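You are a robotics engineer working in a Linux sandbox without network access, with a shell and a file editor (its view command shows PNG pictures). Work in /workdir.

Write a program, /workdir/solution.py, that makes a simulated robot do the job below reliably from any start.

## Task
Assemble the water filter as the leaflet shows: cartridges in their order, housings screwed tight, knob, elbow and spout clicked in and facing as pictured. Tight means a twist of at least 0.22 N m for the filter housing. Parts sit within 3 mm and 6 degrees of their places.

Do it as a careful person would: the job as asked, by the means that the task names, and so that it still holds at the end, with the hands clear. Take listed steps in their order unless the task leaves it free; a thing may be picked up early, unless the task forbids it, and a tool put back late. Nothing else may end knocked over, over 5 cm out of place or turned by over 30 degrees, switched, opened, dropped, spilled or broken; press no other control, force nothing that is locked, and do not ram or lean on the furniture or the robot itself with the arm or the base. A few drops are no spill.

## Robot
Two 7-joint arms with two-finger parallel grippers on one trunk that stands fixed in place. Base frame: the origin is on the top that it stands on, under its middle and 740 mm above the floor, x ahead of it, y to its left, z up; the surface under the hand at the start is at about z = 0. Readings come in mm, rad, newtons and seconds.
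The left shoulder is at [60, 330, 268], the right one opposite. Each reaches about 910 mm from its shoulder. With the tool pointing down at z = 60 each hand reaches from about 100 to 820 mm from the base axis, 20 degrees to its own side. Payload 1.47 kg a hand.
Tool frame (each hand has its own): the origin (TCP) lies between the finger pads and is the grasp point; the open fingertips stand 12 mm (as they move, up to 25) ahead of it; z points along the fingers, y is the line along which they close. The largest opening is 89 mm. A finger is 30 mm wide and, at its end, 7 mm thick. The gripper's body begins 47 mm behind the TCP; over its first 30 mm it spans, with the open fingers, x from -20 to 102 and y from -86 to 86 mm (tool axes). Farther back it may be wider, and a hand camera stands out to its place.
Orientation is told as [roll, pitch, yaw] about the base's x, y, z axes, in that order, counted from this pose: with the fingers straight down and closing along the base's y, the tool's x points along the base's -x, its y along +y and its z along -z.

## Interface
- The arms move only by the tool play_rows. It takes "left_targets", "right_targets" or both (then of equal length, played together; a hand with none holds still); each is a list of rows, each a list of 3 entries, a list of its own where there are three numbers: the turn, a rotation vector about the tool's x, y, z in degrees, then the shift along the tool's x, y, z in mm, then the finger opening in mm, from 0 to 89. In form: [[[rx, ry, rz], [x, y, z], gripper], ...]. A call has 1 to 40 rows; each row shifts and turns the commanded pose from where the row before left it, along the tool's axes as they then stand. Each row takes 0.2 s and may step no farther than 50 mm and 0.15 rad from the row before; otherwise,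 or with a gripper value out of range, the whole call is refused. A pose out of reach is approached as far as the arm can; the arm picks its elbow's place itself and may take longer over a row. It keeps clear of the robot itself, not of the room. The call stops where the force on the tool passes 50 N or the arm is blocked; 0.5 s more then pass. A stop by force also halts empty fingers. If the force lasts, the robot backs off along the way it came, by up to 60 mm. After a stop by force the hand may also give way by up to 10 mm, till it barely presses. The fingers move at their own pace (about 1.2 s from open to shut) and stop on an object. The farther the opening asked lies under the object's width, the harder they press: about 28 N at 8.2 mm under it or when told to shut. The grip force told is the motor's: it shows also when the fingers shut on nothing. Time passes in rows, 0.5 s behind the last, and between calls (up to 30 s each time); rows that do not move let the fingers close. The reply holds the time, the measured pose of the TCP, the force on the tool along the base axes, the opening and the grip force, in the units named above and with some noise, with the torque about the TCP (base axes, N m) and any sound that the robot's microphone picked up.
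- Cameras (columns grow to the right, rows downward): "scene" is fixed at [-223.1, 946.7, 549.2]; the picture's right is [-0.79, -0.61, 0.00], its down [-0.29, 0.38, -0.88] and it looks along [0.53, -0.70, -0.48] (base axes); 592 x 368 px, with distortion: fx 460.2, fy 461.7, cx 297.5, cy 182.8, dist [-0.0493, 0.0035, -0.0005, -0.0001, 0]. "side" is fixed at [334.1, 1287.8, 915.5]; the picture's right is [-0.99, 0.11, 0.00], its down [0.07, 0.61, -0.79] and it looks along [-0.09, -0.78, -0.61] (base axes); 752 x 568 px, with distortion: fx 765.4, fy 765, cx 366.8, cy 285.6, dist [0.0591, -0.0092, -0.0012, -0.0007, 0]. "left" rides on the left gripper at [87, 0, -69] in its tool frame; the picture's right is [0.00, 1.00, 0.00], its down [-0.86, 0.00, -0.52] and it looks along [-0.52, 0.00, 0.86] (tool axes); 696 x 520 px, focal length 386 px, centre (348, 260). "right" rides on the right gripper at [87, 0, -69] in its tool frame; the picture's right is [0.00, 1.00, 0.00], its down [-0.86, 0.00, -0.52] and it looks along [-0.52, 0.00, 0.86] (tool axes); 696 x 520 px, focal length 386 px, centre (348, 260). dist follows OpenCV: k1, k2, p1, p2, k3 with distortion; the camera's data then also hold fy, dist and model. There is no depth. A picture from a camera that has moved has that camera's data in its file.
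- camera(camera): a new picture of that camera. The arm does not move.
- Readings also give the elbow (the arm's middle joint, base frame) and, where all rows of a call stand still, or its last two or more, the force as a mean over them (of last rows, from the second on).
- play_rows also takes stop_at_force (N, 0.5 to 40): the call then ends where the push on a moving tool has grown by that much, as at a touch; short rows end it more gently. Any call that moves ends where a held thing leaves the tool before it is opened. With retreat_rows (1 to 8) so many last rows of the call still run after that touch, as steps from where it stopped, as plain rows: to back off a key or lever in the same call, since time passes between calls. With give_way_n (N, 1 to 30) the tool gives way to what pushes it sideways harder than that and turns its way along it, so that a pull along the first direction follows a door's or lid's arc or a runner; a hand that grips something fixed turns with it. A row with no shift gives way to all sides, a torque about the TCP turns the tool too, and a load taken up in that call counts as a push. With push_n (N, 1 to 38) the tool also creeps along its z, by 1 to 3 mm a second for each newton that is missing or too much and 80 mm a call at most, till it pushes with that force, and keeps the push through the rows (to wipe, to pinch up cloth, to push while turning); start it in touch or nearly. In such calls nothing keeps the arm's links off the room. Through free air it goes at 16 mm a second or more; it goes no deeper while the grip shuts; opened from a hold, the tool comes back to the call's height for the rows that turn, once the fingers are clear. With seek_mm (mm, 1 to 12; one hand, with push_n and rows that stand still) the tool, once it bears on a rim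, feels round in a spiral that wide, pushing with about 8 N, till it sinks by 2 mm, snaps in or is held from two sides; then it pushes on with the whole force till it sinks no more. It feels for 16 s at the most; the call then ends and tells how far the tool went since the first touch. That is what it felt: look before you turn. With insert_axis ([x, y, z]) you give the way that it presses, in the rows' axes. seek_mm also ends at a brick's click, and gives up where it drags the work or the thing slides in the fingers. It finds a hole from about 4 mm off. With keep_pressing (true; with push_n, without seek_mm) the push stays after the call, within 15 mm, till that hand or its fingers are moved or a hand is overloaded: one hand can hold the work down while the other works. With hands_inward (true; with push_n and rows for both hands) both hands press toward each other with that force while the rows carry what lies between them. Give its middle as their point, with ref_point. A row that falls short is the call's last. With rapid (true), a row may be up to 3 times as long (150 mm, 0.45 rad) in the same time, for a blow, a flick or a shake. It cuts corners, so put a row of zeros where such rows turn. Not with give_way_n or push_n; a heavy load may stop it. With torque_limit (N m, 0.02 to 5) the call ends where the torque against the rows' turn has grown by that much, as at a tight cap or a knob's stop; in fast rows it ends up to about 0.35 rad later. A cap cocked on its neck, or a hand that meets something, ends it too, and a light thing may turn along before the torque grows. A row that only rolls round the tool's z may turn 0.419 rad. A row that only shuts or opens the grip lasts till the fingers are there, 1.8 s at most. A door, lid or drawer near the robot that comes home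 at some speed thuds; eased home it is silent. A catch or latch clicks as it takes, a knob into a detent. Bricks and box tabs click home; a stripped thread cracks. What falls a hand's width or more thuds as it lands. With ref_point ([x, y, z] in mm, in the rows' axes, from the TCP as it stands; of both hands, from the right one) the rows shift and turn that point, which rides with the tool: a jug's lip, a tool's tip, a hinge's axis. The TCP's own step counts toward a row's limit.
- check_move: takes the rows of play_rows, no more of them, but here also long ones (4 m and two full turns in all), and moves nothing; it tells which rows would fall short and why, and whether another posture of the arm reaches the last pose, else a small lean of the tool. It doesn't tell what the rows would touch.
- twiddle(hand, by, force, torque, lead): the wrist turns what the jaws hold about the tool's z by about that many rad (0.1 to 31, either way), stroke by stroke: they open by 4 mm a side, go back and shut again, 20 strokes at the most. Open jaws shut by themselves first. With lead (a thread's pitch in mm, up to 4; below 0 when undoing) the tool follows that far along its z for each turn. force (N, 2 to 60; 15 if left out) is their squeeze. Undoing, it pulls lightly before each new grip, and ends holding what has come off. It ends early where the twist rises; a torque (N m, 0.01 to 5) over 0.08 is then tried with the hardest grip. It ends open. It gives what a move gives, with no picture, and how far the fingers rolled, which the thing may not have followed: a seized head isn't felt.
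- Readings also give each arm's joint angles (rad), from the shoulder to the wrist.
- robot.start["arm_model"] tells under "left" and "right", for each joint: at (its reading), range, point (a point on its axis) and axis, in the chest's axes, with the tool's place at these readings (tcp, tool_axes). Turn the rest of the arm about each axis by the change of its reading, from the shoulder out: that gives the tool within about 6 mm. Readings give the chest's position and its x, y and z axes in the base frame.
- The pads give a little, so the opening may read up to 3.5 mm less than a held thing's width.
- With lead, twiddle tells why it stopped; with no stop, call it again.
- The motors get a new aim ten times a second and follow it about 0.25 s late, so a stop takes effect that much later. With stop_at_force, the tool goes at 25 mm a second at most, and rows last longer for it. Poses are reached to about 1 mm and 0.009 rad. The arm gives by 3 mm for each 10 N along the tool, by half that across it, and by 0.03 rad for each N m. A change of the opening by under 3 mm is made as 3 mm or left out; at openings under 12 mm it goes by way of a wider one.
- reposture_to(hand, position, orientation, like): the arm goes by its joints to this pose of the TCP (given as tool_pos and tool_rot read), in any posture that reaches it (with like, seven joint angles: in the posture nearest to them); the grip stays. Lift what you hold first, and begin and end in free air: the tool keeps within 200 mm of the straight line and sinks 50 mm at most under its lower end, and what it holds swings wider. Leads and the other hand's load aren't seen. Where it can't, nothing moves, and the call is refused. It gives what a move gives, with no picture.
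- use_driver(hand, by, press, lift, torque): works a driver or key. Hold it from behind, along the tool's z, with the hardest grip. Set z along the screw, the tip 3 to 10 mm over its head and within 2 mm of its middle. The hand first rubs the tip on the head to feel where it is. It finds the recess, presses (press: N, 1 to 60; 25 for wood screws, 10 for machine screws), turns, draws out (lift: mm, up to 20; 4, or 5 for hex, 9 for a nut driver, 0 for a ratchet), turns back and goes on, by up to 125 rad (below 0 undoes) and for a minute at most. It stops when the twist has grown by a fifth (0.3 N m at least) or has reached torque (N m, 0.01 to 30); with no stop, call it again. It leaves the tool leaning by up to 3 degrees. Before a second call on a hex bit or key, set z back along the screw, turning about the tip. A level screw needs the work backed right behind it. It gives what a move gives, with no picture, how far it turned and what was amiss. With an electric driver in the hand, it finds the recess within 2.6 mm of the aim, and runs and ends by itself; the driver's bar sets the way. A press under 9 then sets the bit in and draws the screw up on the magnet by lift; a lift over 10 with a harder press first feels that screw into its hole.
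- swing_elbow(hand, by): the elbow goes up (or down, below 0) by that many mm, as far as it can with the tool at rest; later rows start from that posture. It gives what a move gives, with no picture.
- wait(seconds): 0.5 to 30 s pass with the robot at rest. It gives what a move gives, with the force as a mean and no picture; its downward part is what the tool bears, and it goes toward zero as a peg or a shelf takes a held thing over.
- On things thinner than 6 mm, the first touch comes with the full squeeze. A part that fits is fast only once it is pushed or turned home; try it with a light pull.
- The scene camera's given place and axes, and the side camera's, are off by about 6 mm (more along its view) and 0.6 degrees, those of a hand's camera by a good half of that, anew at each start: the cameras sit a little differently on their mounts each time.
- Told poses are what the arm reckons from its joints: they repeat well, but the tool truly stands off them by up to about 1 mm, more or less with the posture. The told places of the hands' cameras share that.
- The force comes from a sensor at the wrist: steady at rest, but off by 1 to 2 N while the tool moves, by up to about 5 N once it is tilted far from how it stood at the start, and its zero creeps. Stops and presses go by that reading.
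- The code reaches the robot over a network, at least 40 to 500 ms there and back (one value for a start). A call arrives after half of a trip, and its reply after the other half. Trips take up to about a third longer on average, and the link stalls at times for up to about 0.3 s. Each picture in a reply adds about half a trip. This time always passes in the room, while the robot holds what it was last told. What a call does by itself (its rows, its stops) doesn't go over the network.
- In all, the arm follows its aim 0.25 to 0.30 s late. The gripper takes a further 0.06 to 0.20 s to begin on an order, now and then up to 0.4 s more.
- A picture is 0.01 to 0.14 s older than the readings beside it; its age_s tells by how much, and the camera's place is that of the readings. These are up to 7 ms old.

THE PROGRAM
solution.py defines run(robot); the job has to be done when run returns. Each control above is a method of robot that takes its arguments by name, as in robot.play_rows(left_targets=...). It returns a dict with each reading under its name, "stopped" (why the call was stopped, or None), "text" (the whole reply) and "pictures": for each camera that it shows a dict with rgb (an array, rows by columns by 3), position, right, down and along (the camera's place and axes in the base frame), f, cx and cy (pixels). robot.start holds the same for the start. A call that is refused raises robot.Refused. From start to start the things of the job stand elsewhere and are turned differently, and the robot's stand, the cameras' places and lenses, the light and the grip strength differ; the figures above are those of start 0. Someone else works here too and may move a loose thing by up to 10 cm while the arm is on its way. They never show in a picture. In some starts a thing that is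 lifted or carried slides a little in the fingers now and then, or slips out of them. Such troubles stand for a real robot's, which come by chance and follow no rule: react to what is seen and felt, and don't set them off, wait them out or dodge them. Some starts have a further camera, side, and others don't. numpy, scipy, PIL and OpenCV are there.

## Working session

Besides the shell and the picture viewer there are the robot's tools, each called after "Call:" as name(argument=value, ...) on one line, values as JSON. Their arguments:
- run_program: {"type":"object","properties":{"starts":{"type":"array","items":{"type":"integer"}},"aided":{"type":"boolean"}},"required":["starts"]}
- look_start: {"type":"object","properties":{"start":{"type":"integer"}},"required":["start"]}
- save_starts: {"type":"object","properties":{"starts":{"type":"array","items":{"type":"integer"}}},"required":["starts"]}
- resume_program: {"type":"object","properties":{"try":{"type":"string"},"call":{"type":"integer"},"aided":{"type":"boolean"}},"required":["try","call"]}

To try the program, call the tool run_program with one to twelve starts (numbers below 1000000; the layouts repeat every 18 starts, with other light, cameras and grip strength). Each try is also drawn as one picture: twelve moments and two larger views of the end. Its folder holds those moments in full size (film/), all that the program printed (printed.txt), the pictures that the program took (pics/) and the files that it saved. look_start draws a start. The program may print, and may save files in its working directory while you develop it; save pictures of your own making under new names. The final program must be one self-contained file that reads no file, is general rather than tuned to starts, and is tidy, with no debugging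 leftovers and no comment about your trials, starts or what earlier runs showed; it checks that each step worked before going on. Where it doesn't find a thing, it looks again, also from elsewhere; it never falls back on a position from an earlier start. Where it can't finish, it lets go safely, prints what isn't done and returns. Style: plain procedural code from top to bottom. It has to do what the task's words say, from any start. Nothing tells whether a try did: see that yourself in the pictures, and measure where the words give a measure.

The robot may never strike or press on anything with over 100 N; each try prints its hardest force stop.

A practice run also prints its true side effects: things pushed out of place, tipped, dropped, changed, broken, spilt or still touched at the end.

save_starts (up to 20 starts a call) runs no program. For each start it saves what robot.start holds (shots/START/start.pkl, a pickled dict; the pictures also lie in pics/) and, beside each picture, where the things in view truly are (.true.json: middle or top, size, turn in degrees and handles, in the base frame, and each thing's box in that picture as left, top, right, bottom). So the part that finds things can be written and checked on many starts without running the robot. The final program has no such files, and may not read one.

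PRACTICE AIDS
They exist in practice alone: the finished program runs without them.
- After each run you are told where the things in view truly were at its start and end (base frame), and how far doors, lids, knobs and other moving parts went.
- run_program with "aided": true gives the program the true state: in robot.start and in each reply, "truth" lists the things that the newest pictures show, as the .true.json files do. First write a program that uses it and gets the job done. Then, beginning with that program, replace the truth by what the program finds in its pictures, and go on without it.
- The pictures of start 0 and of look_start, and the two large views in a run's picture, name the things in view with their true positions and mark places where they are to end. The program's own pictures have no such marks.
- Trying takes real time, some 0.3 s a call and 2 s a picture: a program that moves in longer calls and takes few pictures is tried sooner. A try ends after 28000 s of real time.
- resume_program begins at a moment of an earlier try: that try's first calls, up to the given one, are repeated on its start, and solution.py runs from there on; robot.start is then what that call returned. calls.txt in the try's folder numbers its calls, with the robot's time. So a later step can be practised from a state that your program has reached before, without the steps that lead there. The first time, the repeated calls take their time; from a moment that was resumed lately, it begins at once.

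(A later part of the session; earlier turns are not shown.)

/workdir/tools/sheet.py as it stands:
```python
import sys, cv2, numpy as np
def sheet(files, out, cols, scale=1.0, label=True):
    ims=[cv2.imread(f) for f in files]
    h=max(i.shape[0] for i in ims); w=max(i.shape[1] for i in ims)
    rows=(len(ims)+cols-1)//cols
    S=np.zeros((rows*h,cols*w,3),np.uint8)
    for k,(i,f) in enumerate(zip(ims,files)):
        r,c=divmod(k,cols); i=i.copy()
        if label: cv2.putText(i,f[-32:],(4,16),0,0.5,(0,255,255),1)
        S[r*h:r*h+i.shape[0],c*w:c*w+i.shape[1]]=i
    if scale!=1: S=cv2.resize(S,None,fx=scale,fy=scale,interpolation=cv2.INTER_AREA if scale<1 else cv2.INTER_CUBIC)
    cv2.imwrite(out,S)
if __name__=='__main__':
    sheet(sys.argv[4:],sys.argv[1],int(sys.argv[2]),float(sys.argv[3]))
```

View /workdir/view/a.png

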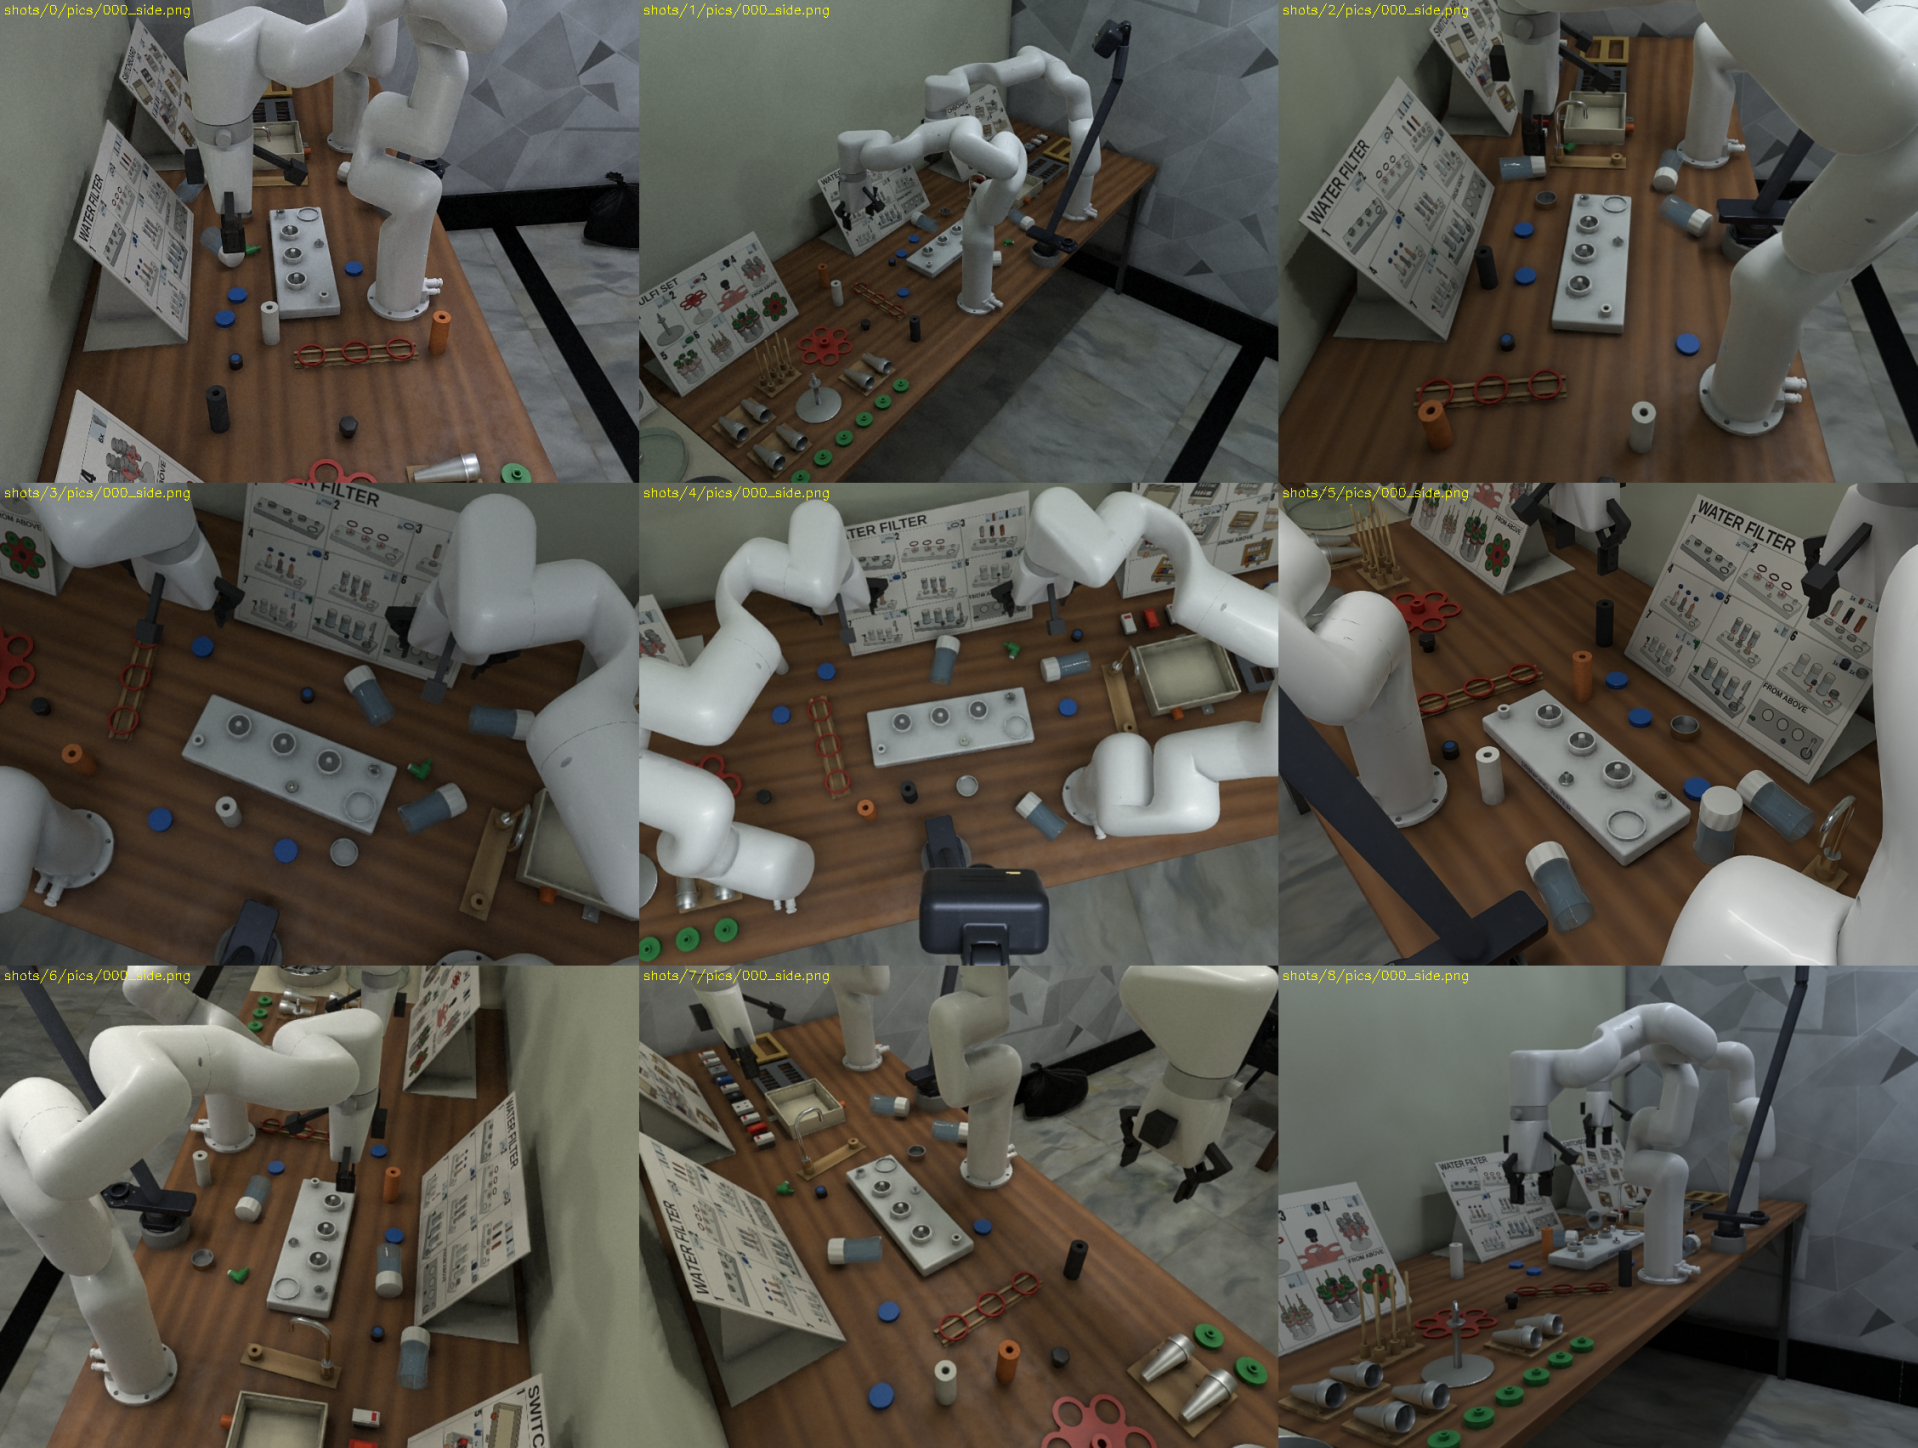

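View /workdir/view/b.png

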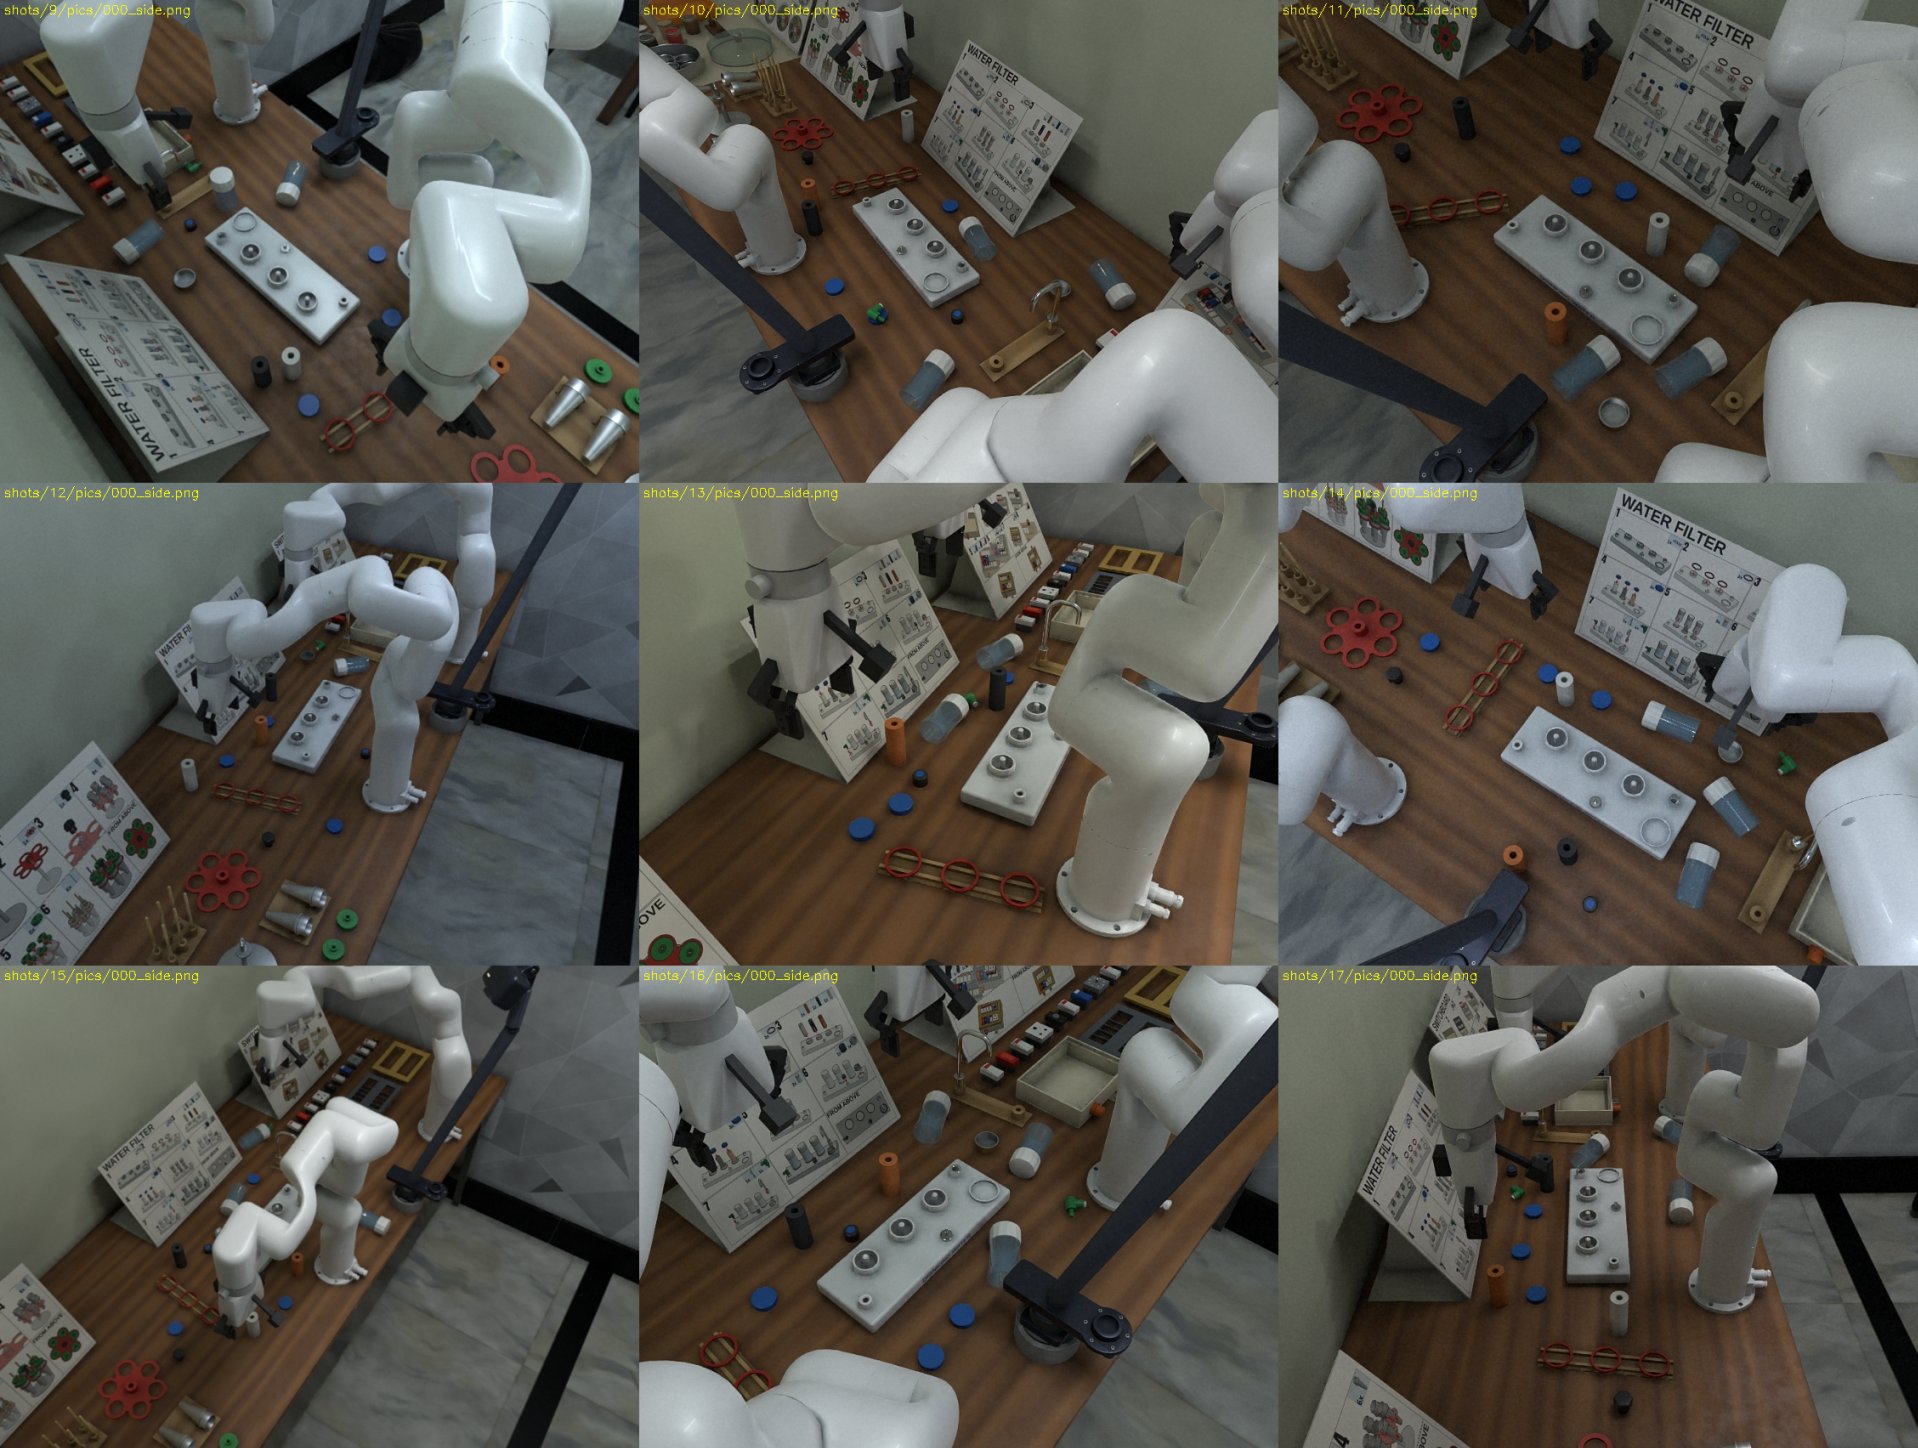

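```bash
cd /workdir; mkdir -p dev; cat > dev/lib0.py <<'E'
import numpy as np, cv2, time, pickle, json
from scipy.spatial.transform import Rotation as Rot
np.set_printoptions(precision=2, suppress=True, linewidth=170)
R0=np.diag([-1.,1,-1])
def rpy2R(rpy): return Rot.from_euler('xyz',rpy).as_matrix()@R0
def R2rpy(R): return Rot.from_matrix(R@R0).as_euler('xyz')
def ori(yaw=0,pitch=0,roll=0): return rpy2R(np.radians([roll,pitch,yaw]))
S={}
def init(robot):
    S['robot']=robot; S['r']=robot.start
    S['gap']={h:robot.start[h+'_finger_gap'] for h in ('left','right')}
def pose(h):
    r=S['r']; return np.array(r[h+'_tool_pos'],float), rpy2R(r[h+'_tool_rot'])
def rows_to(p,R,p1,R1,g,step=45,turn=0.14):
    rv=Rot.from_matrix(R.T@R1).as_rotvec()
    n=int(max(1,np.ceil(np.linalg.norm(p1-p)/step),np.ceil(np.linalg.norm(rv)/turn)))
    rows=[]
    for k in range(n):
        Rk=R@Rot.from_rotvec(rv*k/n).as_matrix()
        rows.append([np.degrees(rv/n).tolist(),(Rk.T@(p1-p)/n).tolist(),float(g)])
    return rows
def show(tag,h):
    r=S['r']
    print(f"{tag:14s} t={r['time_s']:.1f} p={r[h+'_tool_pos']} rot={np.degrees(r[h+'_tool_rot'])} F={r[h+'_ft_force']} T={r[h+'_wrist_torque']} gap={r[h+'_finger_gap']} gf={r[h+'_gripper_force']} stop={r['stopped']}")
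    extra=[l for l in r['text'].split('\n') if not l.startswith(('left_','right_','chest','time_s'))]
    if extra: print('      ',extra)
def play(h,rows,**kw):
    for i in range(0,len(rows),40):
        S['r']=S['robot'].play_rows(**{h+'_targets':rows[i:i+40]},**kw)
        if S['r']['stopped']: break
    return S['r']
def move(h,p1,R1=None,g=None,step=45,tag='move',**kw):
    p,R=pose(h)
    if R1 is None: R1=R
    if g is not None: S['gap'][h]=g
    r=play(h,rows_to(p,R,np.array(p1,float),R1,min(89,S['gap'][h]),step),**kw)
    show(tag,h); return r
def snap(cam,name):
    r=S['robot'].camera(camera=cam)
    pic=r['pictures'][cam]
    cv2.imwrite(name+'.png',pic['rgb'][:,:,::-1])
    json.dump({k:(np.asarray(v).tolist()) for k,v in pic.items() if k!='rgb'},open(name+'.json','w'))
    return r
def look_from(h,target,dist,yaw=0,pitch=0):
    R=ori(yaw,pitch)
    al=R@np.array([-.518,0,.855])
    c=np.array(target,float)-al*dist
    return c-R@np.array([87,0,-69.]),R
E
cat > dev/e1.py <<'E'
def run(robot):
    init(robot)
    print(robot.start.keys())
    print(robot.start.get('truth'))
    t=time.time()
    r=move('right',[380,0,286]); print(r.keys(), r['pictures'].keys(), time.time()-t); print(r['text'])
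    t=time.time(); r=snap('right','a0'); print(r.keys(),time.time()-t); print(r['text'])
    move('right',[330,-130,300])
    for i,(tg,d) in enumerate([([590,200,130],330),([610,290,170],210),([610,110,170],210),([560,110,70],210),([560,290,70],210)]):
        p,R=look_from('left',tg,d,0,-25)
        move('left',p,R); snap('left',f'leaf{i}')
    for i,(tg,d,pt) in enumerate([([245,195,40],260,31),([245,280,40],190,20),([245,110,40],190,20)]):
        p,R=look_from('left',tg,d,0,pt)
        move('left',[p[0],p[1],260],R)
        move('left',p,R); snap('left',f'base{i}')
    print(S['r']['text'])
E
cat dev/lib0.py dev/e1.py > solution.py
```

```text
(no output)
```

Call:
run_program(starts=[0], aided=true)

```text
start 0: the program ran to its end; ended at 24 s after 22 calls; force stops 0; side effects: none; picture: runs/002_start0/film.png
truly, at the start (base frame, mm): filter base middle [245.0, 195.0, 29.0], turned -90.0 degrees; sealing ring middle [87.0, 475.0, 13.0], turned 89.0 degrees; sediment cartridge middle [324.0, 412.0, 43.0], turned 39.0 degrees; cartridge cap middle [412.0, 353.0, 6.0], turned 79.0 degrees; sealing ring middle [170.0, 474.0, 13.0], turned 89.0 degrees; carbon cartridge middle [420.0, 601.0, 43.0], turned -13.0 degrees; cartridge cap middle [135.0, 229.0, 6.0], turned -2.0 degrees; sealing ring middle [253.0, 473.0, 13.0], turned 89.0 degrees; mineral cartridge middle [16.0, 472.0, 43.0], turned 65.0 degrees; cartridge cap middle [387.0, 287.0, 6.0], turned -178.0 degrees; drip cup middle [366.0, 12.0, 10.0], turned 165.0 degrees; filter housing middle [416.0, 147.0, 26.0], turned 124.0 degrees; filter housing middle [488.0, -121.0, 26.0], turned -112.0 degrees; filter housing middle [71.0, -108.0, 26.0], turned -42.0 degrees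; filter spout middle [327.0, -146.0, 88.0], turned -94.0 degrees; inlet elbow middle [353.0, 134.0, 8.0], turned 112.0 degrees
truly, at the end (base frame, mm): filter base middle [245.0, 195.0, 29.0], turned -90.0 degrees; sealing ring middle [87.0, 475.0, 13.0], turned 89.0 degrees; sediment cartridge middle [324.0, 412.0, 43.0], turned 39.0 degrees; cartridge cap middle [412.0, 353.0, 6.0], turned 79.0 degrees; sealing ring middle [170.0, 474.0, 13.0], turned 89.0 degrees; carbon cartridge middle [420.0, 601.0, 43.0], turned -13.0 degrees; cartridge cap middle [135.0, 229.0, 6.0], turned -2.0 degrees; sealing ring middle [253.0, 473.0, 13.0], turned 89.0 degrees; mineral cartridge middle [16.0, 472.0, 43.0], turned 65.0 degrees; cartridge cap middle [387.0, 287.0, 6.0], turned -178.0 degrees; drip cup middle [366.0, 12.0, 10.0], turned 165.0 degrees; filter housing middle [416.0, 147.0, 26.0], turned 124.0 degrees; filter housing middle [488.0, -121.0, 26.0], turned -112.0 degrees; filter housing middle [71.0, -108.0, 26.0], turned -42.0 degrees; filter spout middle [327.0, -146.0, 88.0], turned -94.0 degrees; inlet elbow middle [353.0, 134.0, 8.0], turned 112.0 degrees
3, -0.175]"]
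move           t=11.1 p=[494.0, 110.3, 160.9] rot=[ -0.11 -25.21  -0.11] F=[-0.1, 0.9, -0.2] T=[-0.12, 0.0, -0.07] gap=88.8 gf=0.1 stop=None
       ["left joints allow a turn about the tool's z of: [6.283, -0.175]"]
move           t=13.1 p=[492.7, 289.5, 159.9] rot=[ -0.29 -25.1   -0.06] F=[0.0, 0.8, -0.3] T=[-0.1, 0.0, -0.05] gap=88.8 gf=0.0 stop=None
       ["left joints allow a turn about the tool's z of: [6.283, -0.698]"]
move           t=15.7 p=[284.4, 194.1, 261.0] rot=[ 0.4  31.    0.52] F=[-0.1, -0.3, -0.1] T=[0.05, -0.01, -0.02] gap=88.8 gf=0.0 stop=None
       ["left joints allow a turn about the tool's z of: [6.283, -1.047]"]
move           t=16.9 p=[282.6, 194.4, 195.3] rot=[-0.17 31.23  0.11] F=[-0.4, -0.5, 0.0] T=[0.05, -0.07, -0.02] gap=88.8 gf=0.1 stop=None
       ["left joints allow a turn about the tool's z of: [6.283, -1.047]"]
move           t=18.7 p=[265.6, 280.2, 260.8] rot=[ 0.23 19.94  0.  ] F=[-0.2, -0.5, -0.1] T=[0.07, -0.03, -0.01] gap=88.8 gf=0.0 stop=None
       ["left joints allow a turn about the tool's z of: [6.283, -1.396]"]
move           t=20.1 p=[267.4, 279.3, 131.0] rot=[ 0.   20.11  0.  ] F=[-0.4, -0.3, -0.2] T=[0.04, -0.04, -0.01] gap=88.8 gf=0.1 stop=None
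       ["left joints allow a turn about the tool's z of: [6.283, -0.524]"]
move           t=22.3 p=[264.4, 110.6, 261.3] rot=[ 0.   19.77 -0.11] F=[0.0, -0.4, -0.1] T=[0.06, 0.0, -0.02] gap=88.8 gf=0.1 stop=None
       ["left joints allow a turn about the tool's z of: [6.283, 0.0]"]
move           t=23.6 p=[266.8, 110.0, 131.8] rot=[-0.11 20.23 -0.11] F=[-0.1, -0.3, -0.1] T=[0.04, -0.01, -0.01] gap=88.8 gf=0.1 stop=None
       ["left joints allow a turn about the tool's z of: [6.283, 0.0]"]
time_s: 23.6
left_tool_pos: [266.8, 110.0, 131.8]
left_tool_rot: [-0.002, 0.353, -0.002]
left_ft_force: [-0.1, -0.3, -0.1]
left_wrist_torque: [0.04, -0.01, -0.01]
left_finger_gap: 88.8
left_gripper_force: 0.1
left_joint angles: [-0.894, -1.199, 1.279, 2.426, 1.038, 1.817, 2.923]
left_elbow: [-68.9, 90.2, 387.9]
right_tool_pos: [329.7, -129.6, 300.4]
right_tool_rot: [0.0, 0.0, 0.002]
right_ft_force: [-0.2, 0.2, -0.2]
right_wrist_torque: [-0.04, -0.04, 0.0]
right_finger_gap: 88.8
right_gripper_force: 0.0
right_joint angles: [0.654, -0.489, -0.012, 2.293, -0.005, 1.337, -2.498]
right_elbow: [-12.1, -385.9, 550.9]
left joints allow a turn about the tool's z of: [6.283, 0.0]
chest position: [0.0, 0.0, 267.8]
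chest axes: [[1.0, 0.0, 0.0], [0.0, 1.0, 0.0], [0.0, 0.0, 1.0]]
```

```bash
cd /workdir; ls -R runs/002_start0 | head -80; head -c 9000 runs/002_start0/printed.txt; cat runs/002_start0/calls.txt | head -30
```

```text
runs/002_start0:
a0.json
a0.png
base0.json
base0.png
base1.json
base1.png
base2.json
base2.png
calls.txt
film
film.png
leaf0.json
leaf0.png
leaf1.json
leaf1.png
leaf2.json
leaf2.png
leaf3.json
leaf3.png
leaf4.json
leaf4.png
pics
printed.txt
solution.py

runs/002_start0/film:
00_0s.png
01_0s.png
02_5s.png
03_5s.png
04_11s.png
05_11s.png
06_17s.png
07_17s.png
08_22s.png
09_22s.png
10_24s.png
11_24s.png

runs/002_start0/pics:
000_left.json
000_left.png
000_right.json
000_right.png
000_scene.json
000_scene.png
000_side.json
000_side.png
002_right.json
002_right.png
006_left.json
006_left.png
008_left.json
008_left.png
010_left.json
010_left.png
013_left.json
013_left.png
015_left.json
015_left.png
019_left.json
019_left.png
022_left.json
022_left.png
026_left.json
026_left.png
dict_keys(['stopped', 'text', 'time_s', 'left_tool_pos', 'left_tool_rot', 'left_ft_force', 'left_wrist_torque', 'left_finger_gap', 'left_gripper_force', 'left_joint angles', 'left_elbow', 'right_tool_pos', 'right_tool_rot', 'right_ft_force', 'right_wrist_torque', 'right_finger_gap', 'right_gripper_force', 'right_joint angles', 'right_elbow', 'chest position', 'chest axes', 'truth', 'pictures', 'arm_model'])
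[{'name': 'filter base', 'centre': [245.0, 195.0, 29.0], 'size': [345.0, 122.0, 58.0], 'yaw': -90.0, 'tilt': 0, 'foot_top_z': [0.0, 58.0]}, {'name': 'sealing ring', 'centre': [87.0, 475.0, 13.0], 'size': [52.0, 52.0, 4.0], 'yaw': 89.0, 'tilt': 0, 'foot_top_z': [11.0, 16.0]}, {'name': 'sediment cartridge', 'centre': [324.0, 412.0, 43.0], 'size': [32.0, 30.0, 85.0], 'yaw': 39.0, 'tilt': 0, 'foot_top_z': [0.0, 85.0]}, {'name': 'cartridge cap', 'centre': [412.0, 353.0, 6.0], 'size': [39.0, 39.0, 11.0], 'yaw': 79.0, 'tilt': 0, 'foot_top_z': [0.0, 11.0]}, {'name': 'sealing ring', 'centre': [170.0, 474.0, 13.0], 'size': [52.0, 52.0, 4.0], 'yaw': 89.0, 'tilt': 0, 'foot_top_z': [11.0, 16.0]}, {'name': 'carbon cartridge', 'centre': [420.0, 601.0, 43.0], 'size': [32.0, 30.0, 85.0], 'yaw': -13.0, 'tilt': 0, 'foot_top_z': [0.0, 85.0]}, {'name': 'cartridge cap', 'centre': [135.0, 229.0, 6.0], 'size': [39.0, 39.0, 11.0], 'yaw': -2.0, 'tilt': 0, 'foot_top_z': [0.0, 11.0]}, {'name': 'sealing ring', 'centre': [253.0, 473.0, 13.0], 'size': [52.0, 52.0, 4.0], 'yaw': 89.0, 'tilt': 0, 'foot_top_z': [11.0, 16.0]}, {'name': 'mineral cartridge', 'centre': [16.0, 472.0, 43.0], 'size': [32.0, 30.0, 85.0], 'yaw': 65.0, 'tilt': 0, 'foot_top_z': [0.0, 85.0]}, {'name': 'cartridge cap', 'centre': [387.0, 287.0, 6.0], 'size': [39.0, 39.0, 11.0], 'yaw': -178.0, 'tilt': 0, 'foot_top_z': [0.0, 11.0]}, {'name': 'drip cup', 'centre': [366.0, 12.0, 10.0], 'size': [44.0, 44.0, 20.0], 'yaw': 165.0, 'tilt': 0, 'foot_top_z': [0.0, 20.0]}, {'name': 'filter housing', 'centre': [416.0, 147.0, 26.0], 'size': [51.0, 51.0, 100.0], 'yaw': 124.0, 'tilt': 90, 'foot_top_z': [0.0, 51.0]}, {'name': 'filter housing', 'centre': [488.0, -121.0, 26.0], 'size': [51.0, 51.0, 100.0], 'yaw': -112.0, 'tilt': 90, 'foot_top_z': [0.0, 51.0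]}, {'name': 'filter housing', 'centre': [71.0, -108.0, 26.0], 'size': [51.0, 51.0, 100.0], 'yaw': -42.0, 'tilt': 90, 'foot_top_z': [0.0, 51.0]}, {'name': 'filter spout', 'centre': [327.0, -146.0, 88.0], 'size': [21.0, 81.0, 155.0], 'yaw': -94.0, 'tilt': 0, 'foot_top_z': [10.0, 165.0]}, {'name': 'inlet elbow', 'centre': [353.0, 134.0, 8.0], 'size': [34.0, 17.0, 40.0], 'yaw': 112.0, 'tilt': 90, 'foot_top_z': [-1.0, 17.0]}]
move           t=0.9 p=[379.9, -0.2, 285.2] rot=[0.11 0.   0.11] F=[0.1, -0.1, -0.3] T=[0.0, 0.03, 0.01] gap=88.8 gf=0.1 stop=None
       ["right joints allow a turn about the tool's z of: [5.411, -0.698]"]
dict_keys(['stopped', 'text', 'time_s', 'left_tool_pos', 'left_tool_rot', 'left_ft_force', 'left_wrist_torque', 'left_finger_gap', 'left_gripper_force', 'left_joint angles', 'left_elbow', 'right_tool_pos', 'right_tool_rot', 'right_ft_force', 'right_wrist_torque', 'right_finger_gap', 'right_gripper_force', 'right_joint angles', 'right_elbow', "right joints allow a turn about the tool's z of", 'chest position', 'chest axes', 'truth', 'pictures']) dict_keys([]) 1.2839586734771729
time_s: 0.9
left_tool_pos: [370.3, 523.1, 358.4]
left_tool_rot: [0.0, 0.0, 0.0]
left_ft_force: [-0.1, 0.0, 0.1]
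left_wrist_torque: [0.0, -0.02, 0.0]
left_finger_gap: 88.8
left_gripper_force: 0.0
left_joint angles: [-0.819, -0.387, 0.206, 2.039, 0.079, 1.482, 2.506]
left_elbow: [25.0, 277.0, 558.9]
right_tool_pos: [379.9, -0.2, 285.2]
right_tool_rot: [0.002, 0.0, 0.002]
right_ft_force: [0.1, -0.1, -0.3]
right_wrist_torque: [0.0, 0.03, 0.01]
right_finger_gap: 88.8
right_gripper_force: 0.1
right_joint angles: [0.714, -0.066, 0.084, 1.95, 0.007, 1.255, -2.347]
right_elbow: [82.0, -304.8, 564.0]
right joints allow a turn about the tool's z of: [5.411, -0.698]
chest position: [0.0, 0.0, 267.8]
chest axes: [[1.0, 0.0, 0.0], [0.0, 1.0, 0.0], [0.0, 0.0, 1.0]]
dict_keys(['stopped', 'text', 'taken', 'truth', 'pictures']) 1.3145341873168945
taken
move           t=3.0 p=[329.5, -130.2, 300.3] rot=[ 0.11 -0.11  0.11] F=[0.1, 0.3, -0.1] T=[-0.05, 0.01, 0.0] gap=88.8 gf=0.1 stop=None
       ["right joints allow a turn about the tool's z of: [6.283, -0.698]"]
move           t=5.4 p=[423.1, 199.5, 287.2] rot=[  0.23 -24.75   0.06] F=[0.0, 0.8, -0.2] T=[-0.12, -0.01, -0.06] gap=88.8 gf=0.0 stop=None
       ["left joints allow a turn about the tool's z of: [6.283, -0.175]"]
move           t=7.3 p=[544.3, 288.9, 261.9] rot=[ -0.17 -24.92  -0.11] F=[-0.3, 0.9, 0.2] T=[-0.12, -0.02, -0.06] gap=88.8 gf=0.1 stop=None
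       ["left joints allow a turn about the tool's z of: [6.283, -0.524]"]
move           t=9.3 p=[543.9, 110.5, 261.0] rot=[  0.11 -25.1    0.  ] F=[0.2, 0.8, 0.0] T=[-0.11, 0.03, -0.06] gap=88.8 gf=0.0 stop=None
       ["left joints allow a turn about the tool's z of: [6.283, -0.175]"]
move           t=11.1 p=[494.0, 110.3, 160.9] rot=[ -0.11 -25.21  -0.11] F=[-0.1, 0.9, -0.2] T=[-0.12, 0.0, -0.07] gap=88.8 gf=0.1 stop=None
       ["left joints allow a turn about the tool's z of: [6.283, -0.175]"]
move           t=13.1 p=[492.7, 289.5, 159.9] rot=[ -0.29 -25.1   -0.06] F=[0.0, 0.8, -0.3] T=[-0.1, 0.0, -0.05] gap=88.8 gf=0.0 stop=None
       ["left joints allow a turn about the tool's z of: [6.283, -0.698]"]
move           t=15.7 p=[284.4, 194.1, 261.0] rot=[ 0.4  31.    0.52] F=[-0.1, -0.3, -0.1] T=[0.05, -0.01, -0.02] gap=88.8 gf=0.0 stop=None
       ["left joints allow a turn about the tool's z of: [6.283, -1.047]"]
move           t=16.9 p=[282.6, 194.4, 195.3] rot=[-0.17 31.23  0.11] F=[-0.4, -0.5, 0.0] T=[0.05, -0.07, -0.02] gap=88.8 gf=0.1 stop=None
       ["left joints allow a turn about the tool's z of: [6.283, -1.047]"]
move           t=18.7 p=[265.6, 280.2, 260.8] rot=[ 0.23 19.94  0.  ] F=[-0.2, -0.5, -0.1] T=[0.07, -0.03, -0.01] gap=88.8 gf=0.0 stop=None
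       ["left joints allow a turn about the tool's z of: [6.283, -1.396]"]
move           t=20.1 p=[267.4, 279.3, 131.0] rot=[ 0.   20.11  0.  ] F=[-0.4, -0.3, -0.2] T=[0.04, -0.04, -0.01] gap=88.8 gf=0.1 stop=None
       ["left joints allow a turn about the tool's z of: [6.283, -0.524]"]
move           t=22.3 p=[264.4, 110.6, 261.3] rot=[ 0.   19.77 -0.11] F=[0.0, -0.4, -0.1] T=[0.06, 0.0, -0.02] gap=88.8 gf=0.1 stop=None
       ["left joints allow a turn about the tool's z of: [6.283, 0.0]"]
move           t=23.6 p=[266.8, 110.0, 131.8] rot=[-0.11 20.23 -0.11] F=[-0.1, -0.3, -0.1] T=[0.04, -0.01, -0.01] gap=88.8 gf=0.1 stop=None
       ["left joints allow a turn about the tool's z of: [6.283, 0.0]"]
time_s: 23.6
left_tool_pos: [266.8, 110.0, 131.8]
left_tool_rot: [-0.002, 0.353, -0.002]
left_ft_force: [-0.1, -0.3, -0.1]
left_wrist_torque: [0.04, -0.01, -0.01]
left_finger_gap: 88.8
left_gripper_force: 0.1
left_joint angles: [-0.894, -1.199, 1.279, 2.426, 1.038, 1.817, 2.923]
left_elbow: [-68.9, 90.2, 387.9]
right_tool_pos: [329.7, -129.6, 300.4]
right_tool_rot: [0.0, 0.0, 0.002]
right_ft_force: [-0.2, 0.2, -0.2]
right_wrist_torque: [-0.04, -0.04, 0.0]
right_finger_gap: 88.8
right_gripper_force: 0.0
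right_joint angles: [0.654, -0.489, -0.012, 2.293, -0.005, 1.337, -2.498]
right_elbow: [-12.1, -385.9, 550.9]
left joints allow a turn about the tool's z of: [6.283, 0.0]
chest position: [0.0, 0.0, 267.8]
chest axes: [[1.0, 0.0, 0.0], [0.0, 1.0, 0.0], [0.0, 0.0, 1.0]]
1 0.9 s play_rows
2 1.2 s camera
3 3.0 s play_rows
4 5.4 s play_rows
5 5.6 s camera
6 7.3 s play_rows
7 7.6 s camera
8 9.3 s play_rows
9 9.6 s camera
10 11.1 s play_rows
11 11.4 s camera
12 13.1 s play_rows
13 13.3 s camera
14 15.7 s play_rows
15 16.9 s play_rows
16 17.1 s camera
17 18.7 s play_rows
18 20.1 s play_rows
19 20.4 s camera
20 22.3 s play_rows
21 23.6 s play_rows
22 23.9 s camera
```

```bash
cd /workdir; cat > tools/leaf.py <<'E'
import cv2,sys,numpy as np
d=sys.argv[1]
ims=[cv2.resize(cv2.imread(f'{d}/leaf{i}.png')[::-1,::-1],None,fx=1.4,fy=1.4,interpolation=cv2.INTER_CUBIC) for i in (1,2,4,3)]
cv2.imwrite('view/a.png',np.vstack([np.hstack(ims[:2]),np.hstack(ims[2:])]))
cv2.imwrite('view/b.png',cv2.resize(cv2.imread(f'{d}/leaf0.png')[::-1,::-1],None,fx=2.2,fy=2.2,interpolation=cv2.INTER_CUBIC))
E
python3 tools/leaf.py runs/002_start0; python3 tools/sheet.py view/c.png 2 1.4 runs/002_start0/base?.png runs/002_start0/a0.png
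```

```text
(no output)
```

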